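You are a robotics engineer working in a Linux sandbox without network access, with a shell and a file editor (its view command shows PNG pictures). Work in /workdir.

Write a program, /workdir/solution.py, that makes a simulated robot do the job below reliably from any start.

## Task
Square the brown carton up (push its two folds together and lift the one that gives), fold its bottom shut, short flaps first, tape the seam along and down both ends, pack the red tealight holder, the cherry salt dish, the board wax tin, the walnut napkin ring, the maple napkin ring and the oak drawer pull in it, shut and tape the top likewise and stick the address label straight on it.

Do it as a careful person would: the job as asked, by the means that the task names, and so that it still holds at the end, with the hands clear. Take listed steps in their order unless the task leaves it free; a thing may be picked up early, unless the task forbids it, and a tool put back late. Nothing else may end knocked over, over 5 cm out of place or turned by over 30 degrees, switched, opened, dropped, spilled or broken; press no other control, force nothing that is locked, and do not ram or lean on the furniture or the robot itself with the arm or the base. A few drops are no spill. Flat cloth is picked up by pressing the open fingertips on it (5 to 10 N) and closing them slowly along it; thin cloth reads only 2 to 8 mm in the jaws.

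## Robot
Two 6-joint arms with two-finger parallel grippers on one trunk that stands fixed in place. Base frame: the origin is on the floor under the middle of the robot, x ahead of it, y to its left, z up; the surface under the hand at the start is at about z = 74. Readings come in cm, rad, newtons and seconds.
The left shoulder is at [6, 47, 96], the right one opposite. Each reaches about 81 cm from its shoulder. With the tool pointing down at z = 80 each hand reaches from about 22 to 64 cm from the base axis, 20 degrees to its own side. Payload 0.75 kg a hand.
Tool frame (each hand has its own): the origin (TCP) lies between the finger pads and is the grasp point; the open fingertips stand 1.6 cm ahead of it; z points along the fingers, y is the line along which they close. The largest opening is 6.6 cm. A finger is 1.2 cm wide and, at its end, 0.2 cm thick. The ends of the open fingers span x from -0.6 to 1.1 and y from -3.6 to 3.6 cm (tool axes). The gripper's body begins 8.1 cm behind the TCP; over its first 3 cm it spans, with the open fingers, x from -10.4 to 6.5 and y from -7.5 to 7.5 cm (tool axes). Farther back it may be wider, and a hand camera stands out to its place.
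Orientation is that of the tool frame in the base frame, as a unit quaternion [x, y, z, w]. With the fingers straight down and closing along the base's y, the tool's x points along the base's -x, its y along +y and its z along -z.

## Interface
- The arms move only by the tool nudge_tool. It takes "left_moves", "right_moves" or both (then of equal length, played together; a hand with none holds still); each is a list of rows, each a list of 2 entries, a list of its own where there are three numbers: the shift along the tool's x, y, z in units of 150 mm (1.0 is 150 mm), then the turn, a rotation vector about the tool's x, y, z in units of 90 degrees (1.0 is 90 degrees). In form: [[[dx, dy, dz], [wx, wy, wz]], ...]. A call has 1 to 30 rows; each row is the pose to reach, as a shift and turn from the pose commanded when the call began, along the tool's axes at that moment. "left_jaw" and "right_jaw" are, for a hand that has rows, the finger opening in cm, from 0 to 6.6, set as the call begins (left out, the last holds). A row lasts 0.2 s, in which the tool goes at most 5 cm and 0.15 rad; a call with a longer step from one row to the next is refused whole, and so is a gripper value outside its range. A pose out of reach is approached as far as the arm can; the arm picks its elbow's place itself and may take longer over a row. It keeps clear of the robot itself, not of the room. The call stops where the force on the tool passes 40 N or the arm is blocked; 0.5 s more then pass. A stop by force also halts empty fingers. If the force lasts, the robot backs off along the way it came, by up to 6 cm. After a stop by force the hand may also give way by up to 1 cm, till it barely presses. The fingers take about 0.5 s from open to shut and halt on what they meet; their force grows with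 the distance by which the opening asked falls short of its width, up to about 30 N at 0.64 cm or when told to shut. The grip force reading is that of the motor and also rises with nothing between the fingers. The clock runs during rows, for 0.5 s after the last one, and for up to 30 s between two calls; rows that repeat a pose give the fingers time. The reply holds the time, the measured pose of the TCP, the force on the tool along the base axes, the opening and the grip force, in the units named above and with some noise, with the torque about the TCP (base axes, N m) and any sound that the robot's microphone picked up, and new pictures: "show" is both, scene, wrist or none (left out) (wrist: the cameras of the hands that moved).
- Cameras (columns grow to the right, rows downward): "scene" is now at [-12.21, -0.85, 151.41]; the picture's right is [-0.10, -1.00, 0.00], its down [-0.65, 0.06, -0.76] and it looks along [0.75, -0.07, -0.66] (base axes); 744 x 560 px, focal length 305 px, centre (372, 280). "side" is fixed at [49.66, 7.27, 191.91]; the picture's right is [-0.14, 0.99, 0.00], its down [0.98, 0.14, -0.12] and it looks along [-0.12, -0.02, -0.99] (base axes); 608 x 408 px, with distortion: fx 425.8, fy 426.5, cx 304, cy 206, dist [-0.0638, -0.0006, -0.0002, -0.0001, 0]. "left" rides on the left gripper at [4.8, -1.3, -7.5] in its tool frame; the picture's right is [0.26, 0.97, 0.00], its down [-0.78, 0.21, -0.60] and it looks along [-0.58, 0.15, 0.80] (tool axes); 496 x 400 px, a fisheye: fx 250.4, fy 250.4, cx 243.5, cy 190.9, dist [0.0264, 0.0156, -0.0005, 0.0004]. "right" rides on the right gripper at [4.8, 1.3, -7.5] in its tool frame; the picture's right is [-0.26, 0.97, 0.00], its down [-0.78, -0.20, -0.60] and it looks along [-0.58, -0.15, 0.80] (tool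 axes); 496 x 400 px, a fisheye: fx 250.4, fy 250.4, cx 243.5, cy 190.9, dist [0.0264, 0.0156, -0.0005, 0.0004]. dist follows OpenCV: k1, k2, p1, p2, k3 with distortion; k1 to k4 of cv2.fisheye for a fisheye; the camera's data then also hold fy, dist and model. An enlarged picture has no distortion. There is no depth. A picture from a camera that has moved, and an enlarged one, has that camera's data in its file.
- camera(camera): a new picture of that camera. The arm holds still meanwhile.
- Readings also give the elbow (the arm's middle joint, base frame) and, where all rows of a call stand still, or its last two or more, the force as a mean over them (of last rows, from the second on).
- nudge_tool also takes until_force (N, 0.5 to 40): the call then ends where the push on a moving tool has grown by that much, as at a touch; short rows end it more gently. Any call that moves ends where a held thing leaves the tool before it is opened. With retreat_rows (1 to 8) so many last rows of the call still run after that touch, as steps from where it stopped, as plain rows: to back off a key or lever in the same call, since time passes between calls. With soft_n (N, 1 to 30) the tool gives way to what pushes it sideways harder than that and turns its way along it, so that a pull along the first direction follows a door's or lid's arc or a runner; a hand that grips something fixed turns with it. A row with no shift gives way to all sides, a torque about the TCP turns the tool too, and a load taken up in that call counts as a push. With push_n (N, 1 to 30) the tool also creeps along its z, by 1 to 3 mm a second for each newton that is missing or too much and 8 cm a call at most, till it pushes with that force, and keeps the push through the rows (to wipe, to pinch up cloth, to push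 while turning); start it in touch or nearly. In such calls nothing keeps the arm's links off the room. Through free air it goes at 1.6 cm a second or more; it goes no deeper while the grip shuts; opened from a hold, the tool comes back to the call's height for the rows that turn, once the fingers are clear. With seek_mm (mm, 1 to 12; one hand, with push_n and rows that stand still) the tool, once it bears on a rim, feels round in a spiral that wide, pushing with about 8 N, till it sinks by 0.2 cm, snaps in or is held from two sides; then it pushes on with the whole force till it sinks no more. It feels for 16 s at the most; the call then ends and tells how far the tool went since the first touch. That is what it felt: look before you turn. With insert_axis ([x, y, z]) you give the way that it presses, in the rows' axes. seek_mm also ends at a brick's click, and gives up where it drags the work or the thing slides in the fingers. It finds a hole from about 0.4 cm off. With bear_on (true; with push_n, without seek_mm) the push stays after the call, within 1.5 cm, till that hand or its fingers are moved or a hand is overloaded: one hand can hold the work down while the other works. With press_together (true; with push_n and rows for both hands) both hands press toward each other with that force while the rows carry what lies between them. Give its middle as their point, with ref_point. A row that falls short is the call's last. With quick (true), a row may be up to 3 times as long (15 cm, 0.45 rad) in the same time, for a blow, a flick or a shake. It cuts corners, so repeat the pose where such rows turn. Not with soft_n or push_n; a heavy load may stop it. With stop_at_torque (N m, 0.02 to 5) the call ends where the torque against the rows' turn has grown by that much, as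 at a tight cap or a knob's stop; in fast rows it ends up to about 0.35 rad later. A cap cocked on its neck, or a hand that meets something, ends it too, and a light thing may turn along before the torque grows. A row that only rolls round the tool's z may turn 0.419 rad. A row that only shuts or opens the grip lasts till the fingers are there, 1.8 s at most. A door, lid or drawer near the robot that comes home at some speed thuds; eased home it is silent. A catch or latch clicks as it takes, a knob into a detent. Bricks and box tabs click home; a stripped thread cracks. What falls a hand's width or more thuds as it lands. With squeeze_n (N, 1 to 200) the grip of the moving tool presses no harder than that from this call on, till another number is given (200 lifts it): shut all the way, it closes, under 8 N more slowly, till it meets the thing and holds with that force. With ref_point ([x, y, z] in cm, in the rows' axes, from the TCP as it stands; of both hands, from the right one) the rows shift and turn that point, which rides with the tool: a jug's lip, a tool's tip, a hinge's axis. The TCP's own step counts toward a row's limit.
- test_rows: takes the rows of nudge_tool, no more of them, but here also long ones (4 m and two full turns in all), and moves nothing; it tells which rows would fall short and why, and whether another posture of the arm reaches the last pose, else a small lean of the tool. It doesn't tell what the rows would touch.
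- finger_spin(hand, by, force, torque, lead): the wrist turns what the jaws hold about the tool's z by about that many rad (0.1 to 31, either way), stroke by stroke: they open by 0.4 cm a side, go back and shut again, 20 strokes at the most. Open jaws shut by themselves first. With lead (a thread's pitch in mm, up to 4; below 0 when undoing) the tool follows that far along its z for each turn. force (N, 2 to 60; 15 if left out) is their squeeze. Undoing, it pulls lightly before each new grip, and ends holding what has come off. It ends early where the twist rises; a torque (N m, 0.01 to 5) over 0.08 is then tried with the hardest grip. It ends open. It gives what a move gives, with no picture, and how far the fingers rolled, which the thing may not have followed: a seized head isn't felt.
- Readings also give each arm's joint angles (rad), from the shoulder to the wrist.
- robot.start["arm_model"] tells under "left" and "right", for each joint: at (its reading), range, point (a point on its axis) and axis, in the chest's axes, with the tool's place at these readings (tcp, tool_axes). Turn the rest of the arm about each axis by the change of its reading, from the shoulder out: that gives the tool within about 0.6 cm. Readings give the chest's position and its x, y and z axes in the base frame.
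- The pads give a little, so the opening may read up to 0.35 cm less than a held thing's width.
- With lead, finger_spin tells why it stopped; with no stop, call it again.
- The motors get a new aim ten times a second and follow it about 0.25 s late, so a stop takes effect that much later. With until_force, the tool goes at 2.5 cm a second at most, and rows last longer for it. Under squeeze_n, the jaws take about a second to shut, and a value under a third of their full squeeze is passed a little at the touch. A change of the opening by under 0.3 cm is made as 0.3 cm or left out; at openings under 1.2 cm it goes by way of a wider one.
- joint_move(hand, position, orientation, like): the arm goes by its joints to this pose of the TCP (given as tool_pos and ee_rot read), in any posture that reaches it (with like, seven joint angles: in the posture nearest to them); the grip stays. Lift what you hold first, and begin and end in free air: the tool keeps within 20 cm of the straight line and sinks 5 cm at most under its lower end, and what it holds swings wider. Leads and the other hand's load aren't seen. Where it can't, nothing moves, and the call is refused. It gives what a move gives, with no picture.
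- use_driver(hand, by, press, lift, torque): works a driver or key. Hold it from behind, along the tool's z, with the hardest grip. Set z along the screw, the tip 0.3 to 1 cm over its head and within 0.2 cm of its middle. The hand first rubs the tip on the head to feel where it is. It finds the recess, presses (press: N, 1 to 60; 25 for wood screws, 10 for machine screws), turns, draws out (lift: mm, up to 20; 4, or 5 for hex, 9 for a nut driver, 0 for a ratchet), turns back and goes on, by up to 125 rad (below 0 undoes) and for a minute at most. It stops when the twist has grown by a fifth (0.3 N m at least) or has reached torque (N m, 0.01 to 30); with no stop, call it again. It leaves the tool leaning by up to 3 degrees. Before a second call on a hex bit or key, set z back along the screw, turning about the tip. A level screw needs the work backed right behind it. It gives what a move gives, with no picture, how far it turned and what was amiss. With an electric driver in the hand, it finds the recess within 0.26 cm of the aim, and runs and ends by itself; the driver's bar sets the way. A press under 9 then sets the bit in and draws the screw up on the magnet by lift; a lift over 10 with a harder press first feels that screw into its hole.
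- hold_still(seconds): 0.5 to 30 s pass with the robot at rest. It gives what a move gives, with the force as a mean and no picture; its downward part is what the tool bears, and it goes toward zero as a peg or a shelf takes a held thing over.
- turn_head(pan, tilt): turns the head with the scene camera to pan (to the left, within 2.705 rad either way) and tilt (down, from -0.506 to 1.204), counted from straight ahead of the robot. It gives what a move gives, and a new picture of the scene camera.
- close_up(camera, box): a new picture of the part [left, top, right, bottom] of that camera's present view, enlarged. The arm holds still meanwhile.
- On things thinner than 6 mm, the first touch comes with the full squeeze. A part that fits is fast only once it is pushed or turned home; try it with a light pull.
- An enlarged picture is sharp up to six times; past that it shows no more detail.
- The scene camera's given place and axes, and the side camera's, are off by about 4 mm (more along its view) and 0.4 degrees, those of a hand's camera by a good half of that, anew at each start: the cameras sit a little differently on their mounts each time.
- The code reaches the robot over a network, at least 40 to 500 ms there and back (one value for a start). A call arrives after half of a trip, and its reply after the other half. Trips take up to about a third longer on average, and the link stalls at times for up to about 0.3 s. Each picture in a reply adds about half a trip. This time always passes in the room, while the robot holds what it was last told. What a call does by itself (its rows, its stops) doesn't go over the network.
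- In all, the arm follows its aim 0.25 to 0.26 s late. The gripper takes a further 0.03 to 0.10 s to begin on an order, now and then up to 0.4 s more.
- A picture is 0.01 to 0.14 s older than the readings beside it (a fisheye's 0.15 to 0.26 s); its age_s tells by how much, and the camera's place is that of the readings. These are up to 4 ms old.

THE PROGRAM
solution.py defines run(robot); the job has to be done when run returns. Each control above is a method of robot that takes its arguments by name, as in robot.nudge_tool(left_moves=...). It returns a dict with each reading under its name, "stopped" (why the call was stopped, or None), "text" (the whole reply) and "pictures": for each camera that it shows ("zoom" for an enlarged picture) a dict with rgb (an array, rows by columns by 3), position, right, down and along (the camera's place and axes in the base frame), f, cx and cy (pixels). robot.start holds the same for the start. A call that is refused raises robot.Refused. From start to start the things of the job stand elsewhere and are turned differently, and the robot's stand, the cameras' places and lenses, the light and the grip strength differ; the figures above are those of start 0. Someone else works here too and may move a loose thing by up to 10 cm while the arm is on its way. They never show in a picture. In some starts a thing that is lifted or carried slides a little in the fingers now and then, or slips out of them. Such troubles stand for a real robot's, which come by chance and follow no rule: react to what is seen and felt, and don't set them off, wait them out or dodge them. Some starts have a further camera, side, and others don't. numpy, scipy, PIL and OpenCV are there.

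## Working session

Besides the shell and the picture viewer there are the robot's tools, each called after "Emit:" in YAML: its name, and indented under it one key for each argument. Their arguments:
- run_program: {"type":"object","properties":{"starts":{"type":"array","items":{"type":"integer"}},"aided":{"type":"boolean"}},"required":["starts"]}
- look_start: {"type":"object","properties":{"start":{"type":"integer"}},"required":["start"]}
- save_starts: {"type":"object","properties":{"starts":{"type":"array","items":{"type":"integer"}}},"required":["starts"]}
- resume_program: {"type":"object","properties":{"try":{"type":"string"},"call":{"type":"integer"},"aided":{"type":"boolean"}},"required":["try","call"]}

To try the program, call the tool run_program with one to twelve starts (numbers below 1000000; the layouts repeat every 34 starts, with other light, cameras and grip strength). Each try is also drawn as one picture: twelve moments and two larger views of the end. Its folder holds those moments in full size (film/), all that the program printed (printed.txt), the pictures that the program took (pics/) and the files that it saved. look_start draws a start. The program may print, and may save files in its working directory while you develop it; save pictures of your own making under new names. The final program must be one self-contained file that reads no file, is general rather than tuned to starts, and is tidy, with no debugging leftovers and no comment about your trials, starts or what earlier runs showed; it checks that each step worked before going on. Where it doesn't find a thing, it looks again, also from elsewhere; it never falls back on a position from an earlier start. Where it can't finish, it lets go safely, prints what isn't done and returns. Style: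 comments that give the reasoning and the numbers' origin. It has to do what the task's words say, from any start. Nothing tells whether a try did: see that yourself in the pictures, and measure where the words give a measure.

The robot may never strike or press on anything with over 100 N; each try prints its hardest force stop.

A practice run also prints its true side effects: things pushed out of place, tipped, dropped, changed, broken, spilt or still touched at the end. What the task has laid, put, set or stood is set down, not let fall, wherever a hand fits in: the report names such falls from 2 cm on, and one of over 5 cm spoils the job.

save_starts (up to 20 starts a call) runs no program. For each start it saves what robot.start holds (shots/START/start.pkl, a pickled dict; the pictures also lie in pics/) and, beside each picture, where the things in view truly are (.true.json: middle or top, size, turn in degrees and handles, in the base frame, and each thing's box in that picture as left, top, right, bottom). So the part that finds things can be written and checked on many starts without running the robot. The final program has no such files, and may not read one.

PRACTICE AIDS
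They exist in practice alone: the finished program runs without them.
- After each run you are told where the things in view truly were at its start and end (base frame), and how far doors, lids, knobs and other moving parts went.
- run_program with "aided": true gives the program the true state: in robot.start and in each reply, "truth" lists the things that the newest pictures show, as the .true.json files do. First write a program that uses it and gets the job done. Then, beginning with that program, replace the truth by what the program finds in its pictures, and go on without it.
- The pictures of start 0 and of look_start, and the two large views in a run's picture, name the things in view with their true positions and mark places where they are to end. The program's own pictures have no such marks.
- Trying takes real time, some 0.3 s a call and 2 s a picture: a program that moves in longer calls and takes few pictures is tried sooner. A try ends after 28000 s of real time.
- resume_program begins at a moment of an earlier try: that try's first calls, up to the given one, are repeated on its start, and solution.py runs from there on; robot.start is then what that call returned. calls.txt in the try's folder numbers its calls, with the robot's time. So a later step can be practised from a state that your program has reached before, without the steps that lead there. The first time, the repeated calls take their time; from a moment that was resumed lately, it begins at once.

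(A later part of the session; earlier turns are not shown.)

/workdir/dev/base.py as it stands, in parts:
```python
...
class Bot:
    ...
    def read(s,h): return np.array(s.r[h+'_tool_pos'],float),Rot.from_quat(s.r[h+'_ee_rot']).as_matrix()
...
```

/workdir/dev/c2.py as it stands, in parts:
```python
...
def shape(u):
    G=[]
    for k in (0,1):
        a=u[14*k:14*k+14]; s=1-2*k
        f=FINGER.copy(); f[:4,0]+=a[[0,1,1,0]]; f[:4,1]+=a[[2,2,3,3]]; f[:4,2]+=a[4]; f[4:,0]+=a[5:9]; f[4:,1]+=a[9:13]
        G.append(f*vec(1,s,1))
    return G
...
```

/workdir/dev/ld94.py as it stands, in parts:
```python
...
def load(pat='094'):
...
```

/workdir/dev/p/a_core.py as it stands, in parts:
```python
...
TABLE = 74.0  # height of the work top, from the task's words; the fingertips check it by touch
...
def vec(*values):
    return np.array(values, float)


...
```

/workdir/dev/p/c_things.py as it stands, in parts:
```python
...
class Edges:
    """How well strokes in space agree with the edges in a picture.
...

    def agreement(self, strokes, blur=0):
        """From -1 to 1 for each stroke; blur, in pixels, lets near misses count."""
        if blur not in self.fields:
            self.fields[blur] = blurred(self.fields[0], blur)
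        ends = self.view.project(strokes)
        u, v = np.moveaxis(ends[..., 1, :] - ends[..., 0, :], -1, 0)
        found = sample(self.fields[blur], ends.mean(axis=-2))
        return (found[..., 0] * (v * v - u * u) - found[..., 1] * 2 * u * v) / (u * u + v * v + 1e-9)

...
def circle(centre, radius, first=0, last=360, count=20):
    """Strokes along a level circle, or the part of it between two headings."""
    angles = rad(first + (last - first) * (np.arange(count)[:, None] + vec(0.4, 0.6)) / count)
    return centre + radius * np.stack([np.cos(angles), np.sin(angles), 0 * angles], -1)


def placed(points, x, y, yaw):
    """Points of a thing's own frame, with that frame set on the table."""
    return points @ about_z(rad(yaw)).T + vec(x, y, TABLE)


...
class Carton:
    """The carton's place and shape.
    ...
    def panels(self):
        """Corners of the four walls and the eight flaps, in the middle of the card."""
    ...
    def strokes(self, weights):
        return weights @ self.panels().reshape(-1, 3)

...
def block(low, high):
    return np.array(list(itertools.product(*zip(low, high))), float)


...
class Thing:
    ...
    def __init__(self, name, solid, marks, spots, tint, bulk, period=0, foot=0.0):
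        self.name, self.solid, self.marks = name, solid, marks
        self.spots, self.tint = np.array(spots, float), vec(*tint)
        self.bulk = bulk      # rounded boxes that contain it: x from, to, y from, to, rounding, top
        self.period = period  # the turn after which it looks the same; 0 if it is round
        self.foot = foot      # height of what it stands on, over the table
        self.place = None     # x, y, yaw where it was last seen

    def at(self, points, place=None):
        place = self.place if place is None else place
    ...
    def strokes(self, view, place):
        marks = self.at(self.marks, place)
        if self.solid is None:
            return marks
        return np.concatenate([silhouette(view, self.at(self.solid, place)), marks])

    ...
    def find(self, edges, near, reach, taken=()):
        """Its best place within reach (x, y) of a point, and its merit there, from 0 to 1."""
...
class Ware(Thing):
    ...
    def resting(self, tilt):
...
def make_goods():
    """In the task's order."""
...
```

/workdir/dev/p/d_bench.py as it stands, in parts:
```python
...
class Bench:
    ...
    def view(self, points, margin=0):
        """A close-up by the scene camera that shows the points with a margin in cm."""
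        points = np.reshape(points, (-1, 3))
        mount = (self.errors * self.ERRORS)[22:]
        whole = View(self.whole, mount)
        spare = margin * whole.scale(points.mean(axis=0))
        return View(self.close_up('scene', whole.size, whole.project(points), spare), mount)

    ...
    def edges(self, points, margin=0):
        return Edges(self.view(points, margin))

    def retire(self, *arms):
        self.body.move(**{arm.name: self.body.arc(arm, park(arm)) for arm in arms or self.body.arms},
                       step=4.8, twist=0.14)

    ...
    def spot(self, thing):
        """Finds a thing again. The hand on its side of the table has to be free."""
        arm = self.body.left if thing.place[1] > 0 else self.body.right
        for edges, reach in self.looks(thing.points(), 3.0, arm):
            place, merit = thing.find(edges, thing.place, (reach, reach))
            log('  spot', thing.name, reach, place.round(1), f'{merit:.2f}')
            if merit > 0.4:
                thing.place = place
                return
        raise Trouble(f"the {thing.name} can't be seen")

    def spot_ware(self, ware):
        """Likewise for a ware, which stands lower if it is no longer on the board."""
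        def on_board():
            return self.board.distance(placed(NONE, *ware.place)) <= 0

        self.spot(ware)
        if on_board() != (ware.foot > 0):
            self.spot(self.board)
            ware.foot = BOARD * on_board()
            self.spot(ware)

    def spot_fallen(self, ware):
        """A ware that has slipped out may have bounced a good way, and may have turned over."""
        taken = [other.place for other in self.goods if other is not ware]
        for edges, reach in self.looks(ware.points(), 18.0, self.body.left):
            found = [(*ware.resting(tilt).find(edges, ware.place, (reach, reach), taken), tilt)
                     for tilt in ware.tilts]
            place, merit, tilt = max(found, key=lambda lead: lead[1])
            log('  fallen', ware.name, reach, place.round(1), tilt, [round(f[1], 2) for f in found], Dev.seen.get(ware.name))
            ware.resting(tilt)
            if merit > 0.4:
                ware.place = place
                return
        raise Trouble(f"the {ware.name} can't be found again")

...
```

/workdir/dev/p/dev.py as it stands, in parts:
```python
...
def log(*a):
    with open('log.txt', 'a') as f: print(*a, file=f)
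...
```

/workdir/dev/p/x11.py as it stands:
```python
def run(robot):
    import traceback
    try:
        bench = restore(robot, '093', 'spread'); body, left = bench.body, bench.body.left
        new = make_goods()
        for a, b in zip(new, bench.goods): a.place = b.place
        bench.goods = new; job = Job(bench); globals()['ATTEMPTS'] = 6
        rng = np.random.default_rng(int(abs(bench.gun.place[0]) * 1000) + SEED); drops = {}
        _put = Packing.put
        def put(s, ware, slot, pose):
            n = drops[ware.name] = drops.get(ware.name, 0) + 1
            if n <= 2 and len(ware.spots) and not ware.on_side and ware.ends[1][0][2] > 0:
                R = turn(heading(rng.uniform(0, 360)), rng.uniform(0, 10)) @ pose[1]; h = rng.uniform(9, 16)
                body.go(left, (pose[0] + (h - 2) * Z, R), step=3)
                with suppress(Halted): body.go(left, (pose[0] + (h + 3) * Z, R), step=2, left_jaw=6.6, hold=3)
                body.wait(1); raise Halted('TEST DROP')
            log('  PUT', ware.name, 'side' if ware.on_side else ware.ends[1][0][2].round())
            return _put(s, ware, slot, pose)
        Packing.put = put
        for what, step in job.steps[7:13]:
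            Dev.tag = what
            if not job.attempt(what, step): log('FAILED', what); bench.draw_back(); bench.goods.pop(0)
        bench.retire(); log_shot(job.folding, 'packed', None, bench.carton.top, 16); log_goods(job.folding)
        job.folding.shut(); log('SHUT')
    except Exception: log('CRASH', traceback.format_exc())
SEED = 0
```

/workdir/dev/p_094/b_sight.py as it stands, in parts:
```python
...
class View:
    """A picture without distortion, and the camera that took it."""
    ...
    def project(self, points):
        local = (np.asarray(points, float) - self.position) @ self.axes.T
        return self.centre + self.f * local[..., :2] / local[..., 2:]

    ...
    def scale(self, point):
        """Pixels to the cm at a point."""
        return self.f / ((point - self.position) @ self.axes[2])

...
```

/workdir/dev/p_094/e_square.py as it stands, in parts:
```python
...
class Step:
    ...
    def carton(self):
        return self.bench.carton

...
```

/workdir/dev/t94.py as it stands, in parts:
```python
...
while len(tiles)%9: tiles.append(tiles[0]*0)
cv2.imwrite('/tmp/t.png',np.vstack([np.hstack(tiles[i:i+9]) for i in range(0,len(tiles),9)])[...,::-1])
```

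Emit:
resume_program:
  try: "093_start38"
  call: 214
  aided: true

```text
start 38: the program ran to its end; ended at 1193 s after 410 calls; force stops 0; side effects: none; picture: runs/097_start38/film.png
truly, at the start (base frame, cm): red tealight holder middle [35.0, 35.7, 76.9], turned 107.0 degrees; brown carton inside top [40.0, 14.5, 82.3], turned -106.0 degrees; cherry salt dish middle [49.2, 49.1, 76.7], turned 107.0 degrees; board wax tin middle [32.5, 44.1, 76.3], turned 107.0 degrees; walnut napkin ring middle [51.7, 40.7, 76.7], turned 107.0 degrees; maple napkin ring middle [40.9, 46.6, 76.7], turned 106.0 degrees; oak drawer pull middle [43.3, 38.2, 76.9], turned 107.0 degrees; address label middle [49.7, -41.0, 81.5], turned -90.0 degrees; brown carton back bottom flap middle [31.1, 0.4, 75.1], turned to 0.0 degrees (shut 90.0, open 0.0); brown carton back wall middle [39.9, -2.1, 75.1], turned to 178.0 degrees (shut 90.0, open 0.0); brown carton front bottom flap middle [35.5, 15.8, 74.2], turned to 0.0 degrees (shut 90.0, open 0.0); brown carton left bottom flap middle [36.7, 18.6, 74.8], turned to 0.0 degrees (shut 90.0, open 0.0); brown carton left wall middle [45.1, 16.2, 74.8], turned to 2.0 degrees (shut 90.0, open 0.0); brown carton back top flap middle [48.7, -4.6, 75.1], turned to 0.0 degrees (shut 90.0, open 0.0); brown carton front top flap middle [53.0, 10.8, 74.2], turned to 0.0 degrees (shut 90.0, open 0.0); brown carton left top flap middle [53.5, 13.8, 74.8], turned to 0.0 degrees (shut 90.0, open 0.0)
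truly, at the end (base frame, cm): brown carton middle [42.5, 7.6, 91.3], turned 145.0 degrees; red tealight holder middle [42.6, 9.8, 77.5], turned 55.0 degrees; brown carton inside top [41.7, 6.4, 82.1], turned 145.0 degrees; cherry salt dish middle [41.7, 7.7, 82.4], turned 85.0 degrees; board wax tin middle [37.4, 12.9, 77.5], turned 126.0 degrees; walnut napkin ring middle [50.7, 4.3, 77.2], turned 127.0 degrees; maple napkin ring middle [46.8, 7.0, 77.2], turned 151.0 degrees; oak drawer pull middle [64.8, 31.8, 75.9], turned -174.0 degrees; address label middle [49.7, -41.0, 81.5], turned -90.0 degrees; brown carton right top flap middle [39.4, 23.1, 86.6], turned to -1.3 degrees (shut 90.0, open 0.0); order board middle [42.1, 42.4, 74.6], turned 106.0 degrees; brown carton right wall middle [34.9, 16.3, 83.6], turned to 89.4 degrees (shut 90.0, open 0.0); brown carton front top flap middle [46.1, 12.7, 96.8], turned to -47.7 degrees (shut 90.0, open 0.0); label feeder middle [53.0, -41.0, 77.7], turned -90.0 degrees; red tape gun middle [44.1, -25.4, 76.9], turned -1.0 degrees
truly, parts that move: brown carton back bottom flap turns from 90 (shut) to 0 (open) degrees: 0 at the start, -5.2 to 90.4 on the way, 90.2 at the end; brown carton back wall turns from 90 (shut) to 0 (open) degrees: 178 at the start, 45 to 178 on the way, 90.6 at the end; brown carton front bottom flap turns from 90 (shut) to 0 (open) degrees: 0 at the start, -4.5 to 90.4 on the way, 90.1 at the end; brown carton left bottom flap turns from 90 (shut) to 0 (open) degrees: 0 at the start, 0 to 152.8 on the way, 89.9 at the end; brown carton left wall turns from 90 (shut) to 0 (open) degrees: 2 at the start, 2 to 135 on the way, 89.4 at the end; brown carton back top flap turns from 90 (shut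) to 0 (open) degrees: 0 at the start, -86.3 to 2.9 on the way, -45.6 at the end; brown carton front top flap turns from 90 (shut) to 0 (open) degrees: 0 at the start, -87.1 to 2.5 on the way, -47.7 at the end; brown carton left top flap turns from 90 (shut) to 0 (open) degrees: 0 at the start, -0.6 to 0.7 on the way, -0.6 at the end
Trouble with packing the red tealight holder: TEST DROP.
Trouble with packing the red tealight holder: TEST DROP.
Trouble with packing the cherry salt dish: TEST DROP.
Trouble with packing the cherry salt dish: TEST DROP.
Trouble with packing the board wax tin: TEST DROP.
Trouble with packing the board wax tin: TEST DROP.
Trouble with packing the walnut napkin ring: TEST DROP.
Trouble with packing the walnut napkin ring: TEST DROP.
Trouble with packing the maple napkin ring: TEST DROP.
Trouble with packing the maple napkin ring: TEST DROP.
Trouble with packing the oak drawer pull: TEST DROP.
Trouble with packing the oak drawer pull: TEST DROP.
Trouble with packing the oak drawer pull: the oak drawer pull couldn't be picked up.
Trouble with packing the oak drawer pull: the oak drawer pull couldn't be picked up.
Trouble with packing the oak drawer pull: the oak drawer pull couldn't be picked up.
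Trouble with packing the oak drawer pull: the carton isn't where or how it should be.
```

```bash
cd /workdir; for r in 095 096 097; do echo "=== $r"; grep -E "PUT|fallen|FAILED|CRASH|SHUT|^     |oak|Error" runs/${r}_*/log.txt | sed "s/'size': \[[^]]*\], //; s/'name': '[a-z ]*', //; s/np.float64//g" | cut -c1-210 | head -60; done
```

```text
=== 095
  fallen red tealight holder 18.0 [69.6 33.9 63.9] 0 [(0.87), (0.86), (0.18)] {'centre': [70.1, 33.7, 76.9], 'yaw': -116.0, 'tilt': 0, 'foot_top_z': [75.2, 78.6]}
  fallen red tealight holder 18.0 [69.1 33.  65.2] 0 [(0.86), (0.86), (0.34)] {'centre': [69.6, 32.9, 76.9], 'yaw': -115.0, 'tilt': 0, 'foot_top_z': [75.2, 78.6]}
  PUT red tealight holder 1.0
     teal(-0.8,3.6,0.4)t4 C 36.5,-0.7,5.2 y-29 t90 w90
  fallen cherry salt dish 18.0 [49.6 39.2  0. ] 0 [(0.92), (0.33), (0.31)] {'centre': [50.0, 39.1, 76.7], 'yaw': -138.0, 'tilt': 0, 'foot_top_z': [75.2, 78.2]}
  fallen cherry salt dish 18.0 [50.8 39.1  0. ] 0 [(0.92), (0.34), (0.33)] {'centre': [51.3, 39.0, 76.7], 'yaw': -137.0, 'tilt': 0, 'foot_top_z': [75.2, 78.2]}
  PUT cherry salt dish 1.0
     teal(-0.6,4.9,0.4)t4 salt(1.3,-3.8,0.2)t5 C 36.5,-0.7,5.2 y-29 t90 w90
  fallen board wax tin 18.0 [ 61.6  26.5 131.8] 90 [(0.11), (0.24), (0.56)] {'centre': [61.8, 26.3, 77.9], 'yaw': -139.0, 'tilt': 84, 'foot_top_z': [75.1, 80.8]}
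  PUT board wax tin side
     teal(-0.6,4.9,0.4)t4 salt(1.3,-3.8,0.2)t5 wax(-6.0,3.3,0.7)t0 C 36.5,-0.7,5.2 y-29 t90 w90
  fallen walnut napkin ring 18.0 [56.1 46.1  0. ] 0 [(0.91), (0.86), (0.15)] {'centre': [56.6, 46.0, 76.7], 'yaw': -137.0, 'tilt': 0, 'foot_top_z': [75.2, 78.2]}
  fallen walnut napkin ring 18.0 [55.8 46.2  0. ] 0 [(0.91), (0.87), (0.25)] {'centre': [56.3, 46.0, 76.7], 'yaw': -138.0, 'tilt': 0, 'foot_top_z': [75.2, 78.2]}
  PUT walnut napkin ring 1.0
     teal(-0.5,4.9,0.4)t4 salt(1.4,-3.7,0.2)t5 wax(-5.9,3.3,0.7)t0 napk(8.9,3.5,0.7)t0 C 36.5,-0.7,5.2 y-29 t90 w90
  fallen maple napkin ring 18.0 [55.4 33.6  0. ] 0 [(0.91), (0.88), (0.28)] {'centre': [55.8, 33.5, 76.7], 'yaw': -138.0, 'tilt': 0, 'foot_top_z': [75.2, 78.2]}
  fallen maple napkin ring 18.0 [55.4 33.5  0. ] 0 [(0.92), (0.88), (0.27)] {'centre': [55.8, 33.4, 76.7], 'yaw': -138.0, 'tilt': 0, 'foot_top_z': [75.2, 78.2]}
  PUT maple napkin ring 1.0
     teal(-0.8,4.8,0.4)t4 salt(1.4,-3.8,0.2)t5 wax(-6.1,3.2,0.7)t0 napk(8.7,3.7,0.7)t0 napk(8.8,-3.1,0.7)t0 C 36.7,-0.7,5.2 y-30 t90 w90
  spot oak drawer pull 3.0 [62.  39.5  0. ] 0.62
  last look oak drawer pull 0.68
  [440] oak drawer pull: l lag 0.0,0.2,-0.2 w 3.84 | C 36.7,-0.7,5.2 y-30 t90 w90
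  fallen oak drawer pull 18.0 [44.8 44.7  0. ] 0 [(0.14), (0.14), (0.14)] {'centre': [39.6, 19.5, 75.7], 'yaw': -138.0, 'tilt': 0, 'foot_top_z': [74.0, 77.5]}
  fallen oak drawer pull 12.0 [ 54.   48.5 318. ] 78 [(0.12), (0.13), (0.17)] {'centre': [39.6, 19.5, 75.7], 'yaw': -138.0, 'tilt': 0, 'foot_top_z': [74.0, 77.5]}
  fallen oak drawer pull 26.0 [38.4 19.3  0. ] 0 [(0.66), (0.29), (0.42)] {'centre': [39.6, 19.5, 75.7], 'yaw': -138.0, 'tilt': 0, 'foot_top_z': [74.0, 77.5]}
  spot oak drawer pull 3.0 [38.4 19.3  0. ] 0.59
  spot oak drawer pull 3.0 [39.3 19.6  0. ] 0.59
  last look oak drawer pull 0.45
  [463] oak drawer pull: l lag -0.1,-0.1,-0.2 w 3.82 | C 36.7,-0.8,5.2 y-29 t90 w90
  fallen oak drawer pull 18.0 [51.7  2.7 80.4] 78 [(0.22), (0.24), (0.3)] {'centre': [32.9, 30.9, 75.9], 'yaw': -146.0, 'tilt': 78, 'foot_top_z': [73.1, 78.7]}
  fallen oak drawer pull 12.0 [41.3  8.5 62.6] 78 [(0.21), (0.2), (0.41)] {'centre': [32.9, 30.9, 75.9], 'yaw': -146.0, 'tilt': 78, 'foot_top_z': [73.1, 78.7]}
  spot oak drawer pull 3.0 [41.5  8.4 68.5] 0.35
  spot oak drawer pull 12.0 [41.2  8.6 67.8] 0.39
  spot oak drawer pull 26.0 [48.4  4.1 77. ] 0.49
  spot oak drawer pull 3.0 [46.2  4.7 76. ] 0.36
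  spot oak drawer pull 12.0 [41.6  8.3 66.1] 0.37
  spot oak drawer pull 26.0 [48.   4.3 77.4] 0.46
  last look oak drawer pull 0.02
  spot oak drawer pull 3.0 [47.1  4.2 78.2] 0.30
  spot oak drawer pull 12.0 [47.2  4.1 77.1] 0.31
  spot oak drawer pull 26.0 [46.1  4.6 77.2] 0.50
  spot oak drawer pull 3.0 [47.7  4.1 76.2] 0.46
  spot oak drawer pull 3.0 [46.9  4.2 77.2] 0.30
  spot oak drawer pull 12.0 [47.5  4.1 73.2] 0.33
  spot oak drawer pull 26.0 [45.6  4.7 77.2] 0.52
  spot oak drawer pull 3.0 [44.8  4.7 78.8] 0.45
  last look oak drawer pull 0.15
RETRY [506] the oak drawer pull couldn't be picked up ['pack']
  fallen oak drawer pull 18.0 [ 52.9  18.  300.4] 78 [(0.22), (0.25), (0.5)] {'centre': [32.9, 30.9, 75.9], 'yaw': -146.0, 'tilt': 78, 'foot_top_z': [73.1, 78.7]}
  spot oak drawer pull 3.0 [ 52.9  18.  300.1] 0.45
  last look oak drawer pull 0.05
  spot oak drawer pull 3.0 [ 52.9  18.  299.9] 0.44
  last look oak drawer pull 0.04
  spot oak drawer pull 3.0 [ 52.9  18.  299.9] 0.45
  last look oak drawer pull 0.06
  spot oak drawer pull 3.0 [ 52.9  18.  299.9] 0.44
  last look oak drawer pull 0.05
  spot oak drawer pull 3.0 [ 52.9  18.  299.9] 0.44
  last look oak drawer pull 0.05
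  spot oak drawer pull 3.0 [ 52.9  18.  299.9] 0.45
=== 096
  fallen red tealight holder 18.0 [38.8 44.9  4.1] 0 [(0.9), (0.9), (0.18)] {'centre': [38.1, 45.2, 76.9], 'yaw': 4.0, 'tilt': 0, 'foot_top_z': [75.2, 78.6]}
  fallen red tealight holder 18.0 [39.3 45.7  7.2] 0 [(0.89), (0.89), (0.32)] {'centre': [38.6, 46.0, 76.9], 'yaw': 8.0, 'tilt': 0, 'foot_top_z': [75.2, 78.6]}
  PUT red tealight holder 1.0
     teal(-0.8,3.5,0.4)t4 C 35.6,-0.1,5.2 y-29 t90 w91
  fallen cherry salt dish 18.0 [47.3 30.7  0. ] 0 [(0.85), (0.44), (0.1)] {'centre': [46.6, 31.0, 76.7], 'yaw': -11.0, 'tilt': 0, 'foot_top_z': [75.2, 78.2]}
  fallen cherry salt dish 18.0 [47.4 30.9  0. ] 0 [(0.85), (0.47), (0.11)] {'centre': [46.7, 31.2, 76.7], 'yaw': -17.0, 'tilt': 0, 'foot_top_z': [75.2, 78.2]}
  fallen cherry salt dish 18.0 [48.3 29.9  0. ] 0 [(0.83), (0.53), (0.28)] {'centre': [47.6, 30.2, 76.7], 'yaw': -16.0, 'tilt': 0, 'foot_top_z': [75.2, 78.2]}
  PUT cherry salt dish 1.0
     teal(-0.7,5.1,0.4)t4 salt(1.2,-3.4,0.2)t5 C 35.6,-0.1,5.2 y-29 t90 w91
  fallen board wax tin 18.0 [ 45.9  44.2 123.6] 90 [(0.13), (0.17), (0.33)] {'centre': [46.0, 45.2, 77.9], 'yaw': 27.0, 'tilt': 84, 'foot_top_z': [74.0, 81.8]}
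  fallen board wax tin 12.0 [ 45.9  44.2 303.2] 90 [(0.06), (0.16), (0.28)] {'centre': [46.0, 45.2, 77.9], 'yaw': 27.0, 'tilt': 84, 'foot_top_z': [74.0, 81.8]}
  fallen board wax tin 26.0 [ 45.8  44.2 304.1] 90 [(0.13), (0.19), (0.4)] {'centre': [46.0, 45.2, 77.9], 'yaw': 27.0, 'tilt': 84, 'foot_top_z': [74.0, 81.8]}
  PUT board wax tin side
     teal(-0.7,5.1,0.4)t4 salt(1.2,-3.4,0.2)t5 wax(-5.9,3.4,0.7)t0 C 35.6,-0.1,5.2 y-29 t90 w91
  fallen walnut napkin ring 18.0 [ 35.2  31.8 366. ] 90 [(0.31), (0.29), (0.52)] {'centre': [34.6, 32.0, 77.6], 'yaw': -6.0, 'tilt': 90, 'foot_top_z': [74.4, 80.7]}
  PUT walnut napkin ring side
     teal(-0.7,5.1,0.4)t4 salt(1.2,-3.4,0.2)t5 wax(-5.9,3.4,0.7)t0 napk(7.6,3.4,0.7)t0 C 35.6,-0.1,5.2 y-29 t90 w91
  fallen maple napkin ring 18.0 [46.8 35.8  0. ] 0 [(0.91), (0.85), (0.21)] {'centre': [46.1, 36.0, 76.7], 'yaw': 3.0, 'tilt': 0, 'foot_top_z': [75.2, 78.2]}
  fallen maple napkin ring 18.0 [46.7 35.9  0. ] 0 [(0.91), (0.87), (0.2)] {'centre': [46.0, 36.1, 76.7], 'yaw': 3.0, 'tilt': 0, 'foot_top_z': [75.2, 78.2]}
  PUT maple napkin ring 1.0
     teal(-0.6,5.1,0.4)t4 salt(1.3,-3.4,0.2)t5 wax(-5.9,3.3,0.7)t0 napk(7.6,4.1,0.7)t0 napk(8.6,-3.3,0.7)t0 C 35.7,-0.1,5.2 y-29 t90 w91
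  spot oak drawer pull 3.0 [37.  36.8  0. ] 0.74
  last look oak drawer pull 0.84
  [480] oak drawer pull: l lag -0.2,0.2,-0.2 w 3.78 | C 35.7,-0.1,5.2 y-29 t90 w91
  fallen oak drawer pull 18.0 [37.1 36.8  0. ] 0 [(0.78), (0.36), (0.47)] {'centre': [36.4, 37.0, 76.9], 'yaw': -7.0, 'tilt': 0, 'foot_top_z': [75.2, 78.7]}
  spot oak drawer pull 3.0 [37.1 36.8  0. ] 0.71
  last look oak drawer pull 0.84
  [497] oak drawer pull: l lag -0.1,0.1,-0.0 w 3.85 | C 35.7,-0.1,5.2 y-29 t90 w91
  fallen oak drawer pull 18.0 [ 40.   20.2 210.1] 78 [(0.17), (0.2), (0.3)] {'centre': [25.1, 32.6, 75.9], 'yaw': -48.0, 'tilt': 78, 'foot_top_z': [72.8, 79.1]}
  fallen oak drawer pull 12.0 [25.2 31.9 21.2] 78 [(0.13), (0.1), (0.49)] {'centre': [25.1, 32.6, 75.9], 'yaw': -48.0, 'tilt': 78, 'foot_top_z': [72.8, 79.1]}
  spot oak drawer pull 3.0 [25.2 31.9 21.2] 0.54
  spot oak drawer pull 3.0 [25.8 32.4 21.2] 0.53
  last look oak drawer pull 0.60
  [517] oak drawer pull: l lag 0.1,-0.0,-0.0 w 4.0 | C 35.7,-0.1,5.2 y-29 t90 w91
  PUT oak drawer pull side
     teal(-0.6,5.1,0.4)t4 salt(1.3,-3.4,0.2)t5 wax(-5.9,3.3,0.7)t0 napk(7.6,4.1,0.7)t0 napk(8.6,-3.3,0.7)t0 draw(-8.1,-3.6,0.7)t0 C 35.7,-0.1,5.2 y-29 t90 w91
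     teal(-0.5,5.1,0.4)t4 salt(1.4,-3.4,0.2)t5 wax(-5.8,3.3,0.7)t0 napk(7.7,4.1,0.7)t0 napk(8.7,-3.3,0.7)t0 draw(-8.0,-3.6,0.7)t0 C 35.6,-0.1,5.2 y-29 t90 w91
SHUT
=== 097
  fallen red tealight holder 18.0 [33.6 36.7  5.9] 0 [(0.91), (0.9), (0.4)] {'centre': [33.9, 36.8, 76.9], 'yaw': 96.0, 'tilt': 0, 'foot_top_z': [75.2, 78.6]}
  fallen red tealight holder 18.0 [33.3 36.3 15. ] 0 [(0.9), (0.88), (0.47)] {'centre': [33.6, 36.4, 76.9], 'yaw': 105.0, 'tilt': 0, 'foot_top_z': [75.2, 78.6]}
  PUT red tealight holder 1.0
     teal(-0.9,3.3,0.4)t4 C 36.9,-0.6,5.2 y-29 t90 w89
  fallen cherry salt dish 18.0 [47.8 50.   0. ] 0 [(0.86), (0.51), (0.15)] {'centre': [48.1, 50.2, 76.7], 'yaw': 106.0, 'tilt': 0, 'foot_top_z': [75.2, 78.2]}
  fallen cherry salt dish 18.0 [47.6 49.8  0. ] 0 [(0.89), (0.48), (0.25)] {'centre': [47.8, 49.9, 76.7], 'yaw': 107.0, 'tilt': 0, 'foot_top_z': [75.2, 78.2]}
  PUT cherry salt dish 1.0
     teal(-0.7,4.9,0.4)t4 salt(1.1,-3.6,0.2)t5 C 36.9,-0.6,5.2 y-29 t90 w89
  fallen board wax tin 18.0 [31.7 44.1  0. ] 0 [(0.81), (0.08), (0.36)] {'centre': [32.0, 44.2, 76.3], 'yaw': 107.0, 'tilt': 0, 'foot_top_z': [75.2, 77.5]}
  fallen board wax tin 18.0 [33.2 46.4  0. ] 0 [(0.79), (0.1), (0.29)] {'centre': [33.5, 46.5, 76.3], 'yaw': 104.0, 'tilt': 0, 'foot_top_z': [75.2, 77.5]}
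  PUT board wax tin 1.0
     teal(-0.7,4.9,0.4)t4 salt(1.1,-3.6,0.2)t5 wax(-7.2,3.4,0.7)t0 C 36.9,-0.6,5.2 y-29 t90 w89
  fallen walnut napkin ring 18.0 [51.2 41.1  0. ] 0 [(0.9), (0.84), (0.08)] {'centre': [51.5, 41.3, 76.7], 'yaw': 106.0, 'tilt': 0, 'foot_top_z': [75.2, 78.2]}
  fallen walnut napkin ring 18.0 [52.1 40.8  0. ] 0 [(0.92), (0.89), (0.1)] {'centre': [52.4, 41.0, 76.7], 'yaw': 106.0, 'tilt': 0, 'foot_top_z': [75.2, 78.2]}
  PUT walnut napkin ring 1.0
     teal(-0.6,5.0,0.4)t4 salt(1.2,-3.5,0.2)t5 wax(-7.1,3.4,0.7)t0 napk(8.6,3.3,0.7)t0 C 36.9,-0.6,5.2 y-29 t90 w89
  fallen maple napkin ring 18.0 [40.2 46.   0. ] 0 [(0.92), (0.83), (0.3)] {'centre': [40.4, 46.1, 76.7], 'yaw': 102.0, 'tilt': 0, 'foot_top_z': [75.2, 78.2]}
  fallen maple napkin ring 18.0 [ 24.9  50.3 281.1] 90 [(0.24), (0.35), (0.7)] {'centre': [25.8, 51.3, 76.4], 'yaw': -170.0, 'tilt': 90, 'foot_top_z': [73.2, 79.5]}
  PUT maple napkin ring side
     teal(-0.7,5.0,0.4)t4 salt(1.1,-3.4,0.2)t5 wax(-7.2,3.5,0.7)t0 napk(8.6,3.6,0.7)t0 napk(6.4,-3.8,0.7)t180 C 36.9,-0.7,5.2 y-29 t90 w89
  spot oak drawer pull 3.0 [43.1 38.   0. ] 0.73
  last look oak drawer pull 0.89
  [460] oak drawer pull: l lag -0.2,0.1,0.0 w 3.81 | C 36.9,-0.7,5.2 y-29 t90 w89
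  fallen oak drawer pull 18.0 [37.7 23.5  0. ] 0 [(0.7), (0.3), (0.42)] {'centre': [38.9, 24.0, 75.7], 'yaw': -180.0, 'tilt': 0, 'foot_top_z': [74.0, 77.5]}
  spot oak drawer pull 3.0 [37.7 23.5  0. ] 0.67
  spot oak drawer pull 3.0 [38.6 23.9  0. ] 0.64
  last look oak drawer pull 0.76
  [479] oak drawer pull: l lag -0.1,0.0,-0.1 w 3.81 | C 36.9,-0.7,5.2 y-29 t90 w89
  fallen oak drawer pull 18.0 [ 41.3  15.4 308.9] 78 [(0.2), (0.13), (0.33)] {'centre': [64.8, 31.8, 75.9], 'yaw': -174.0, 'tilt': 78, 'foot_top_z': [72.7, 79.2]}
  fallen oak drawer pull 12.0 [ 40.6  14.9 305.4] 78 [(0.15), (0.12), (0.28)] {'centre': [64.8, 31.8, 75.9], 'yaw': -174.0, 'tilt': 78, 'foot_top_z': [72.7, 79.2]}
  fallen oak drawer pull 26.0 [ 41.3  15.4 307. ] 78 [(0.37), (0.21), (0.43)] {'centre': [64.8, 31.8, 75.9], 'yaw': -174.0, 'tilt': 78, 'foot_top_z': [72.7, 79.2]}
  spot oak drawer pull 3.0 [ 41.3  15.3 312.8] 0.30
  spot oak drawer pull 12.0 [41.6  8.6 70.4] 0.31
  spot oak drawer pull 26.0 [50.8  3.3 77.4] 0.37
  spot oak drawer pull 12.0 [ 42.2   5.9 240.4] 0.42
  spot oak drawer pull 3.0 [41.5  8.5 70.1] 0.27
  spot oak drawer pull 12.0 [46.4  4.5 78.5] 0.36
  spot oak drawer pull 26.0 [49.7  3.8 78. ] 0.42
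  spot oak drawer pull 3.0 [46.9  4.1 70.2] 0.35
  spot oak drawer pull 12.0 [47.9  4.2 79.4] 0.42
  spot oak drawer pull 3.0 [49.2  3.3 73.9] 0.32
  spot oak drawer pull 12.0 [47.1  4.5 76.9] 0.39
  spot oak drawer pull 26.0 [47.5  4.5 75.6] 0.45
  last look oak drawer pull 0.12
  spot oak drawer pull 3.0 [49.2  1.7 39.9] 0.17
  spot oak drawer pull 12.0 [ 47.   16.4 301.9] 0.42
  spot oak drawer pull 3.0 [ 47.4  17.1 308.1] 0.35
  spot oak drawer pull 12.0 [ 48.1  17.8 307.6] 0.37
  spot oak drawer pull 26.0 [ 57.4  24.8 302.9] 0.50
RETRY [525] the oak drawer pull couldn't be picked up ['pack']
  fallen oak drawer pull 18.0 [ 57.6  24.9 303. ] 78 [(0.18), (0.26), (0.44)] {'centre': [64.8, 31.8, 75.9], 'yaw': -174.0, 'tilt': 78, 'foot_top_z': [72.7, 79.2]}
  spot oak drawer pull 3.0 [ 57.8  24.9 303.1] 0.41
  last look oak drawer pull 0.08
  spot oak drawer pull 3.0 [ 57.8  24.9 303.2] 0.41
  last look oak drawer pull 0.07
  spot oak drawer pull 3.0 [ 56.5  24.2 303.2] 0.42
  spot oak drawer pull 3.0 [ 55.3  23.4 303.1] 0.41
  spot oak drawer pull 3.0 [ 57.7  24.8 303.1] 0.41
  spot oak drawer pull 3.0 [ 57.7  24.8 303.1] 0.41
  last look oak drawer pull 0.08
```

View /workdir/runs/095_start35/film.png

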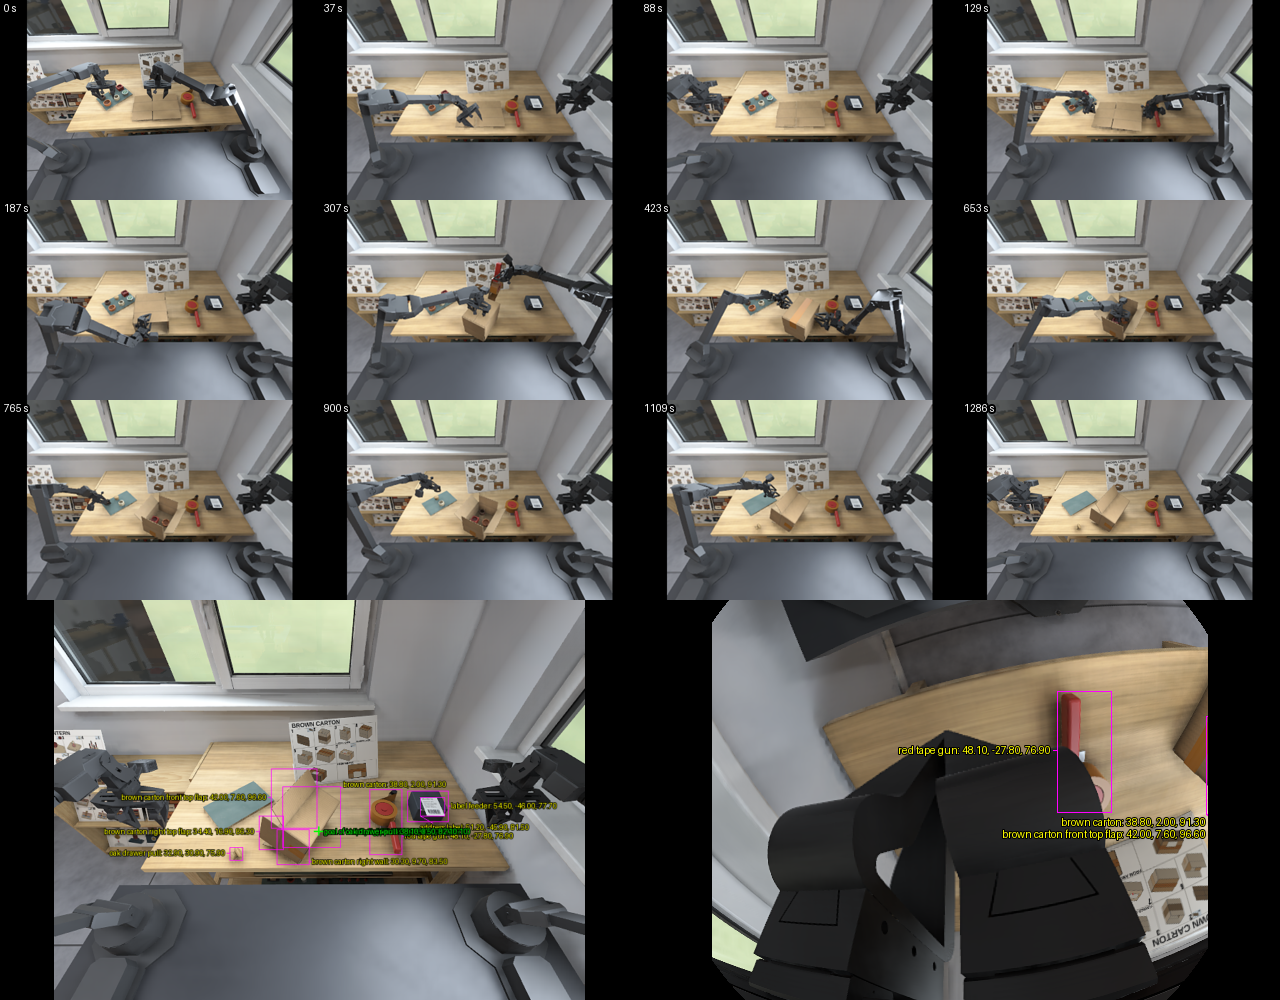

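```bash
cd /workdir/dev; ls ../runs/095_start35/pics | sed -n '1,3p;$p'; grep -n "close_up" ../runs/095_start35/calls.txt | sed -n '1,2p' | cut -c1-160; cat > t95.py <<'E'
import sys,glob,json,time
exec(''.join(open('p/'+f).read() for f in ('a_core.py','b_sight.py','c_things.py')))
from PIL import Image
def pics(run):
    for f in sorted(glob.glob(f'../runs/{run}/pics/*zoom*.png')):
        j=json.load(open(f[:-4]+'.json')); 
        if j['position'][2]>140 and j['f']<1200: yield f,j
for run in ('095_start35','097_start38','096_start37'):
    l=list(pics(run)); print(run,[(f.split('/')[-1][:3],round(j['f'])) for f,j in l][-45:])
E
python3 t95.py; grep -E "^RETRY" ../runs/09[567]_*/log.txt | tail -24 | cut -c1-90
```

```text
255_zoom.json
255_zoom.png
258_zoom.json
722_zoom.png
6:6 9.9 s close_up
8:8 13.0 s close_up
095_start35 [('272', 1136), ('290', 1136), ('322', 1136), ('339', 1136), ('371', 1136), ('403', 1136), ('421', 1136), ('455', 1136), ('472', 1132), ('505', 1136), ('509', 1032), ('528', 1129), ('536', 902), ('541', 956), ('550', 951), ('558', 951), ('569', 1132), ('570', 821), ('572', 553), ('619', 886), ('621', 587), ('668', 912), ('670', 606), ('720', 1015), ('722', 657)]
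097_start38 [('273', 1130), ('274', 1132), ('291', 1132), ('292', 1123), ('323', 1132), ('339', 1132), ('371', 1132), ('372', 1132), ('389', 1132), ('390', 1124), ('420', 1132), ('438', 1132), ('473', 1132), ('490', 1132), ('525', 1132), ('544', 1132), ('548', 882), ('554', 900), ('562', 909), ('570', 950), ('583', 938), ('587', 1132), ('588', 818), ('590', 552), ('625', 913), ('627', 597), ('666', 1010), ('668', 647), ('679', 1010), ('681', 647)]
096_start37 [('289', 1130), ('290', 1175), ('307', 1130), ('308', 1175), ('347', 1130), ('365', 1130), ('383', 1130), ('414', 1130), ('418', 928), ('423', 905), ('432', 913), ('463', 1130), ('464', 1191), ('497', 1130), ('513', 1130), ('546', 1130), ('563', 1131)]
../runs/096_start37/log.txt:RETRY [311] TEST DROP ['pack', 'put']
../runs/096_start37/log.txt:RETRY [328] TEST DROP ['pack', 'put']
../runs/096_start37/log.txt:RETRY [358] TEST DROP ['pack', 'put']
../runs/096_start37/log.txt:RETRY [405] TEST DROP ['pack', 'put']
../runs/096_start37/log.txt:RETRY [437] TEST DROP ['pack', 'put']
../runs/096_start37/log.txt:RETRY [454] TEST DROP ['pack', 'put']
../runs/096_start37/log.txt:RETRY [484] TEST DROP ['pack', 'put']
../runs/096_start37/log.txt:RETRY [501] TEST DROP ['pack', 'put']
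../runs/097_start38/log.txt:RETRY [225] TEST DROP ['pack', 'put']
../runs/097_start38/log.txt:RETRY [241] TEST DROP ['pack', 'put']
../runs/097_start38/log.txt:RETRY [271] TEST DROP ['pack', 'put']
../runs/097_start38/log.txt:RETRY [288] TEST DROP ['pack', 'put']
../runs/097_start38/log.txt:RETRY [317] TEST DROP ['pack', 'put']
../runs/097_start38/log.txt:RETRY [334] TEST DROP ['pack', 'put']
../runs/097_start38/log.txt:RETRY [364] TEST DROP ['pack', 'put']
../runs/097_start38/log.txt:RETRY [381] TEST DROP ['pack', 'put']
../runs/097_start38/log.txt:RETRY [414] TEST DROP ['pack', 'put']
../runs/097_start38/log.txt:RETRY [431] TEST DROP ['pack', 'put']
../runs/097_start38/log.txt:RETRY [464] TEST DROP ['pack', 'put']
../runs/097_start38/log.txt:RETRY [483] TEST DROP ['pack', 'put']
../runs/097_start38/log.txt:RETRY [525] the oak drawer pull couldn't be picked up ['pack']
../runs/097_start38/log.txt:RETRY [560] the oak drawer pull couldn't be picked up ['pack']
../runs/097_start38/log.txt:RETRY [600] the oak drawer pull couldn't be picked up ['pack']
../runs/097_start38/log.txt:RETRY [611] the carton isn't where or how it should be ['regai
```

```bash
cd /workdir/dev; python3 - <<'E'
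s=open('p/c_things.py').read()
s=s.replace('''    def agreement(self, strokes, blur=0):''','''    def without(self, panels):
        """Leaves out the part of the picture that these panels cover."""
        mask = np.zeros(self.fields[0].shape[:2], np.uint8)
        for corners in self.view.project(panels):
            cv2.fillConvexPoly(mask, corners.round().astype(np.int32), 1)
        wider = round(1.5 * self.view.scale(panels[0, 0]))
        self.fields = {0: self.fields[0] * (1 - cv2.dilate(mask, np.ones((wider, wider))))[..., None]}
        return self

    def agreement(self, strokes, blur=0):''')
open('p/c_things.py','w').write(s)
E
cat > t95.py <<'E'
import sys,glob,json,time
exec(''.join(open('p/'+f).read() for f in ('a_core.py','b_sight.py','c_things.py')))
from PIL import Image
tiles=[]
for run,n,true,near,c in (('095_start35',528,(32.9,30.9),(39.3,19.6),(36.7,-0.8)),('095_start35',536,(32.9,30.9),(39.3,19.6),(36.7,-0.8)),('097_start38',544,(64.8,31.8),(38.6,23.9),(36.9,-0.7)),('097_start38',548,(64.8,31.8),(38.6,23.9),(36.9,-0.7)),('096_start37',563,(25.1,32.6),(37,37),(35.7,-0.1))):
    f=f'../runs/{run}/pics/{n}_zoom'; j=json.load(open(f+'.json')); j['rgb']=np.array(Image.open(f+'.png').convert('RGB'))
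    v=View(j); e=Edges(v).without(Carton([*c,-29,90,-45,0,-45,0,90,90,90,90],5.2).panels()); w=make_goods()[5]; w.foot=0
    im=j['rgb'].copy(); im[np.all(e.fields[0]==0,axis=2)]//=2
    for tilt in w.tilts:
        w.resting(tilt); p,m=w.find(e,vec(*near),(26,26)); p2,m2=w.find(e,vec(*true),(2,2)); print(run,n,tilt,p.round(1),round(m,2),'| at truth',p2.round(1),round(m2,2))
    for q in v.project(w.strokes(v,p).mean(1)): cv2.circle(im,tuple(int(round(x)) for x in q),1,(0,255,0),-1)
    cv2.circle(im,tuple(v.project(vec(*true,76)).astype(int)),50,(255,0,0),1); tiles.append(cv2.resize(im,(560,420)))
tiles.append(tiles[0]*0)
cv2.imwrite('/tmp/t.png',np.vstack([np.hstack(tiles[i:i+3]) for i in range(0,6,3)])[...,::-1])
E
python3 t95.py
```

```text
095_start35 528 0 [26.  -6.6  0. ] 0.16 | at truth [31.2 41.1  0. ] 0.0
095_start35 528 180 [27.5 13.   0. ] 0.11 | at truth [34.4 40.   0. ] 0.0
095_start35 528 78 [ 25.2  -5.9 358.4] 0.4 | at truth [33.9 37.8  8.2] 0.0
095_start35 536 0 [31.5 30.2  0. ] 0.2 | at truth [32.  32.1  0. ] 0.2
095_start35 536 180 [30.6 31.6  0. ] 0.26 | at truth [30.6 31.6  0. ] 0.26
095_start35 536 78 [25.3 10.2 -7.5] 0.39 | at truth [ 32.1  31.4 137.5] 0.35
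097_start38 544 0 [64.3 31.5  0. ] 0.33 | at truth [64.3 31.5  0. ] 0.33
097_start38 544 180 [64.7 31.8  0. ] 0.15 | at truth [63.9 30.7  0. ] 0.17
097_start38 544 78 [ 64.5  31.5 179.5] 0.36 | at truth [ 64.7  32.  202.6] 0.35
097_start38 548 0 [64.3 31.5  0. ] 0.37 | at truth [64.3 31.5  0. ] 0.37
097_start38 548 180 [25.3 37.4  0. ] 0.14 | at truth [63.9 30.7  0. ] 0.22
097_start38 548 78 [ 64.6  31.6 175.5] 0.46 | at truth [ 64.6  31.6 175.5] 0.46
096_start37 563 0 [59.1 14.1  0. ] 0.08 | at truth [24.3 36.   0. ] 0.0
096_start37 563 180 [59.2 14.2  0. ] 0.11 | at truth [24.5 41.1  0. ] 0.0
096_start37 563 78 [ 59.6  15.  234.6] 0.09 | at truth [ 24.   32.5 363.9] 0.0
```

View /tmp/t.png

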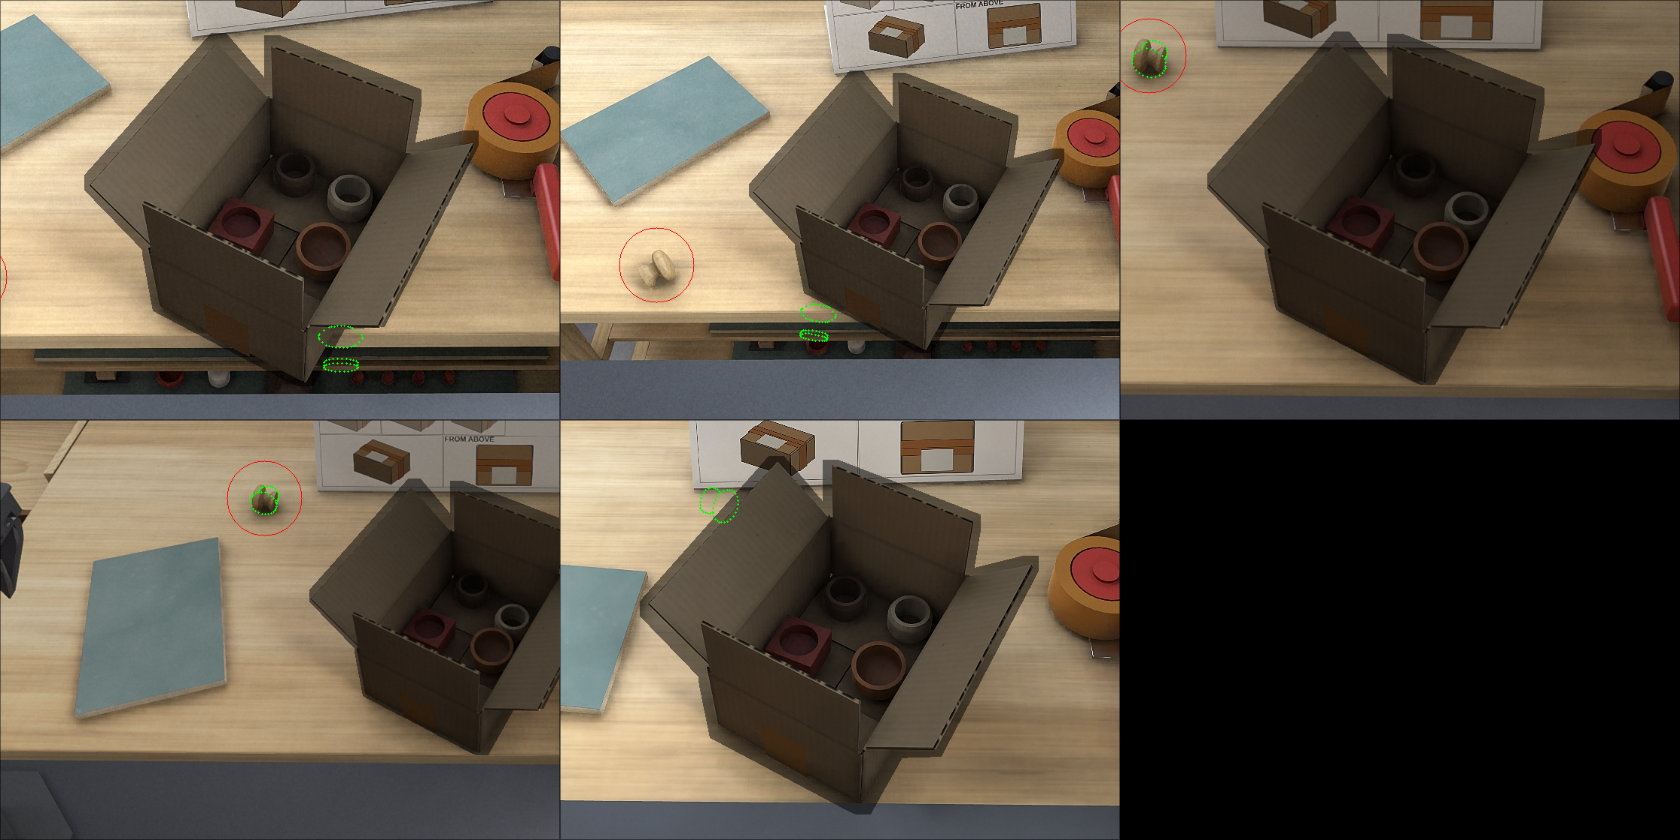

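```bash
cd /workdir/dev; python3 - <<'E'
s=open('p/c_things.py').read()
a=s.index("    def without(self, panels):"); b=s.index("    def agreement(self")
s=s[:a]+'''    def leave_out(self, panels):
        """Clears the part of the picture that these panels cover, with a margin of 0.7 cm."""
        mask = np.zeros(self.fields[0].shape[:2], np.uint8)
        for corners in panels:
            scales = self.view.scale(np.array(corners, float))
            if scales.min() > 0:  # wholly ahead of the camera
                pixels = self.view.project(corners).round().astype(np.int32)
                cv2.fillConvexPoly(mask, pixels, 1)
                cv2.polylines(mask, [pixels], True, 1, int(1.4 * scales.min()) + 1)
        self.fields = {0: self.fields[0] * (1 - mask[..., None])}

'''+s[b:]
s=s.replace('''        self.place = None     # x, y, yaw where it was last seen
''','''        self.place = None     # x, y, yaw where it was last seen
        self.enough = 0.4     # the merit from which it counts as seen; stray edges give up to 0.25
''')
open('p/c_things.py','w').write(s)
s=open('p/d_bench.py').read()
s=s.replace('''            place, merit = thing.find(edges, thing.place, (reach, reach))
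            log('  spot', thing.name, reach, place.round(1), f'{merit:.2f}')
            if merit > 0.4:
''','''            if thing in self.goods and self.surveyed:
                edges.leave_out(self.clutter())
            place, merit = thing.find(edges, thing.place, (reach, reach))
            log('  spot', thing.name, reach, place.round(1), f'{merit:.2f}')
            if merit > thing.enough:
''')
s=s.replace('''    def spot_ware(self, ware):''','''    def clutter(self):
        """The carton and the table's front, whose edges and tint could pass for a wooden ware's."""
        return [*self.carton.panels(), placed(block((10, -30, 0), (self.front + 1, 80, 0)), 0, 0, 0)[[0, 2, 6, 4]]]

    def spot_ware(self, ware):''')
s=s.replace('''self.body.left):
            found = [(*ware.resting''','''self.body.left):
            edges.leave_out(self.clutter())
            found = [(*ware.resting''')
s=s.replace('''            if merit > 0.4:
                ware.place = place
''','''            if merit > 0.3:  # wood shows faintly on the bare table
                ware.place, ware.enough = place, min(0.4, 0.8 * merit)
''')
s=s.replace("return [*self.carton.panels(), placed(block((10, -30, 0), (self.front + 1, 80, 0)), 0, 0, 0)[[0, 2, 6, 4]]]",
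"""front = [(x, y, TABLE) for x, y in ((10, -30), (self.front + 1, -30), (self.front + 1, 80), (10, 80))]
        return [*self.carton.panels(), front]""")
open('p/d_bench.py','w').write(s)
s=open('p/x11.py').read()
s=s.replace("if n <= 2 and","if n <= (3 if 'oak' in ware.name else 1) and").replace("SEED = 0","SEED = 1").replace("log('SHUT')","log('SHUT'); bench.retire()")
open('p/x11.py','w').write(s)
E
cd p; ./mk [a-w]_*.py dev.py x11.py; grep -n "def looks" -A8 d_bench.py
```

```text
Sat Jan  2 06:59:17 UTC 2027
132:    def looks(self, points, reach, arm=None):
133-        """Pictures and how far to search them: near the points, then as far off as someone may
134-        have moved a thing. With a free hand, then also with that hand aside and by its camera.
135-        """
136-        for reach in (reach, 12.0):
137-            yield self.edges(points, reach), reach
138-        if arm:
139-            self.retire(arm)
140-            yield self.edges(points, 26), 26.0
```

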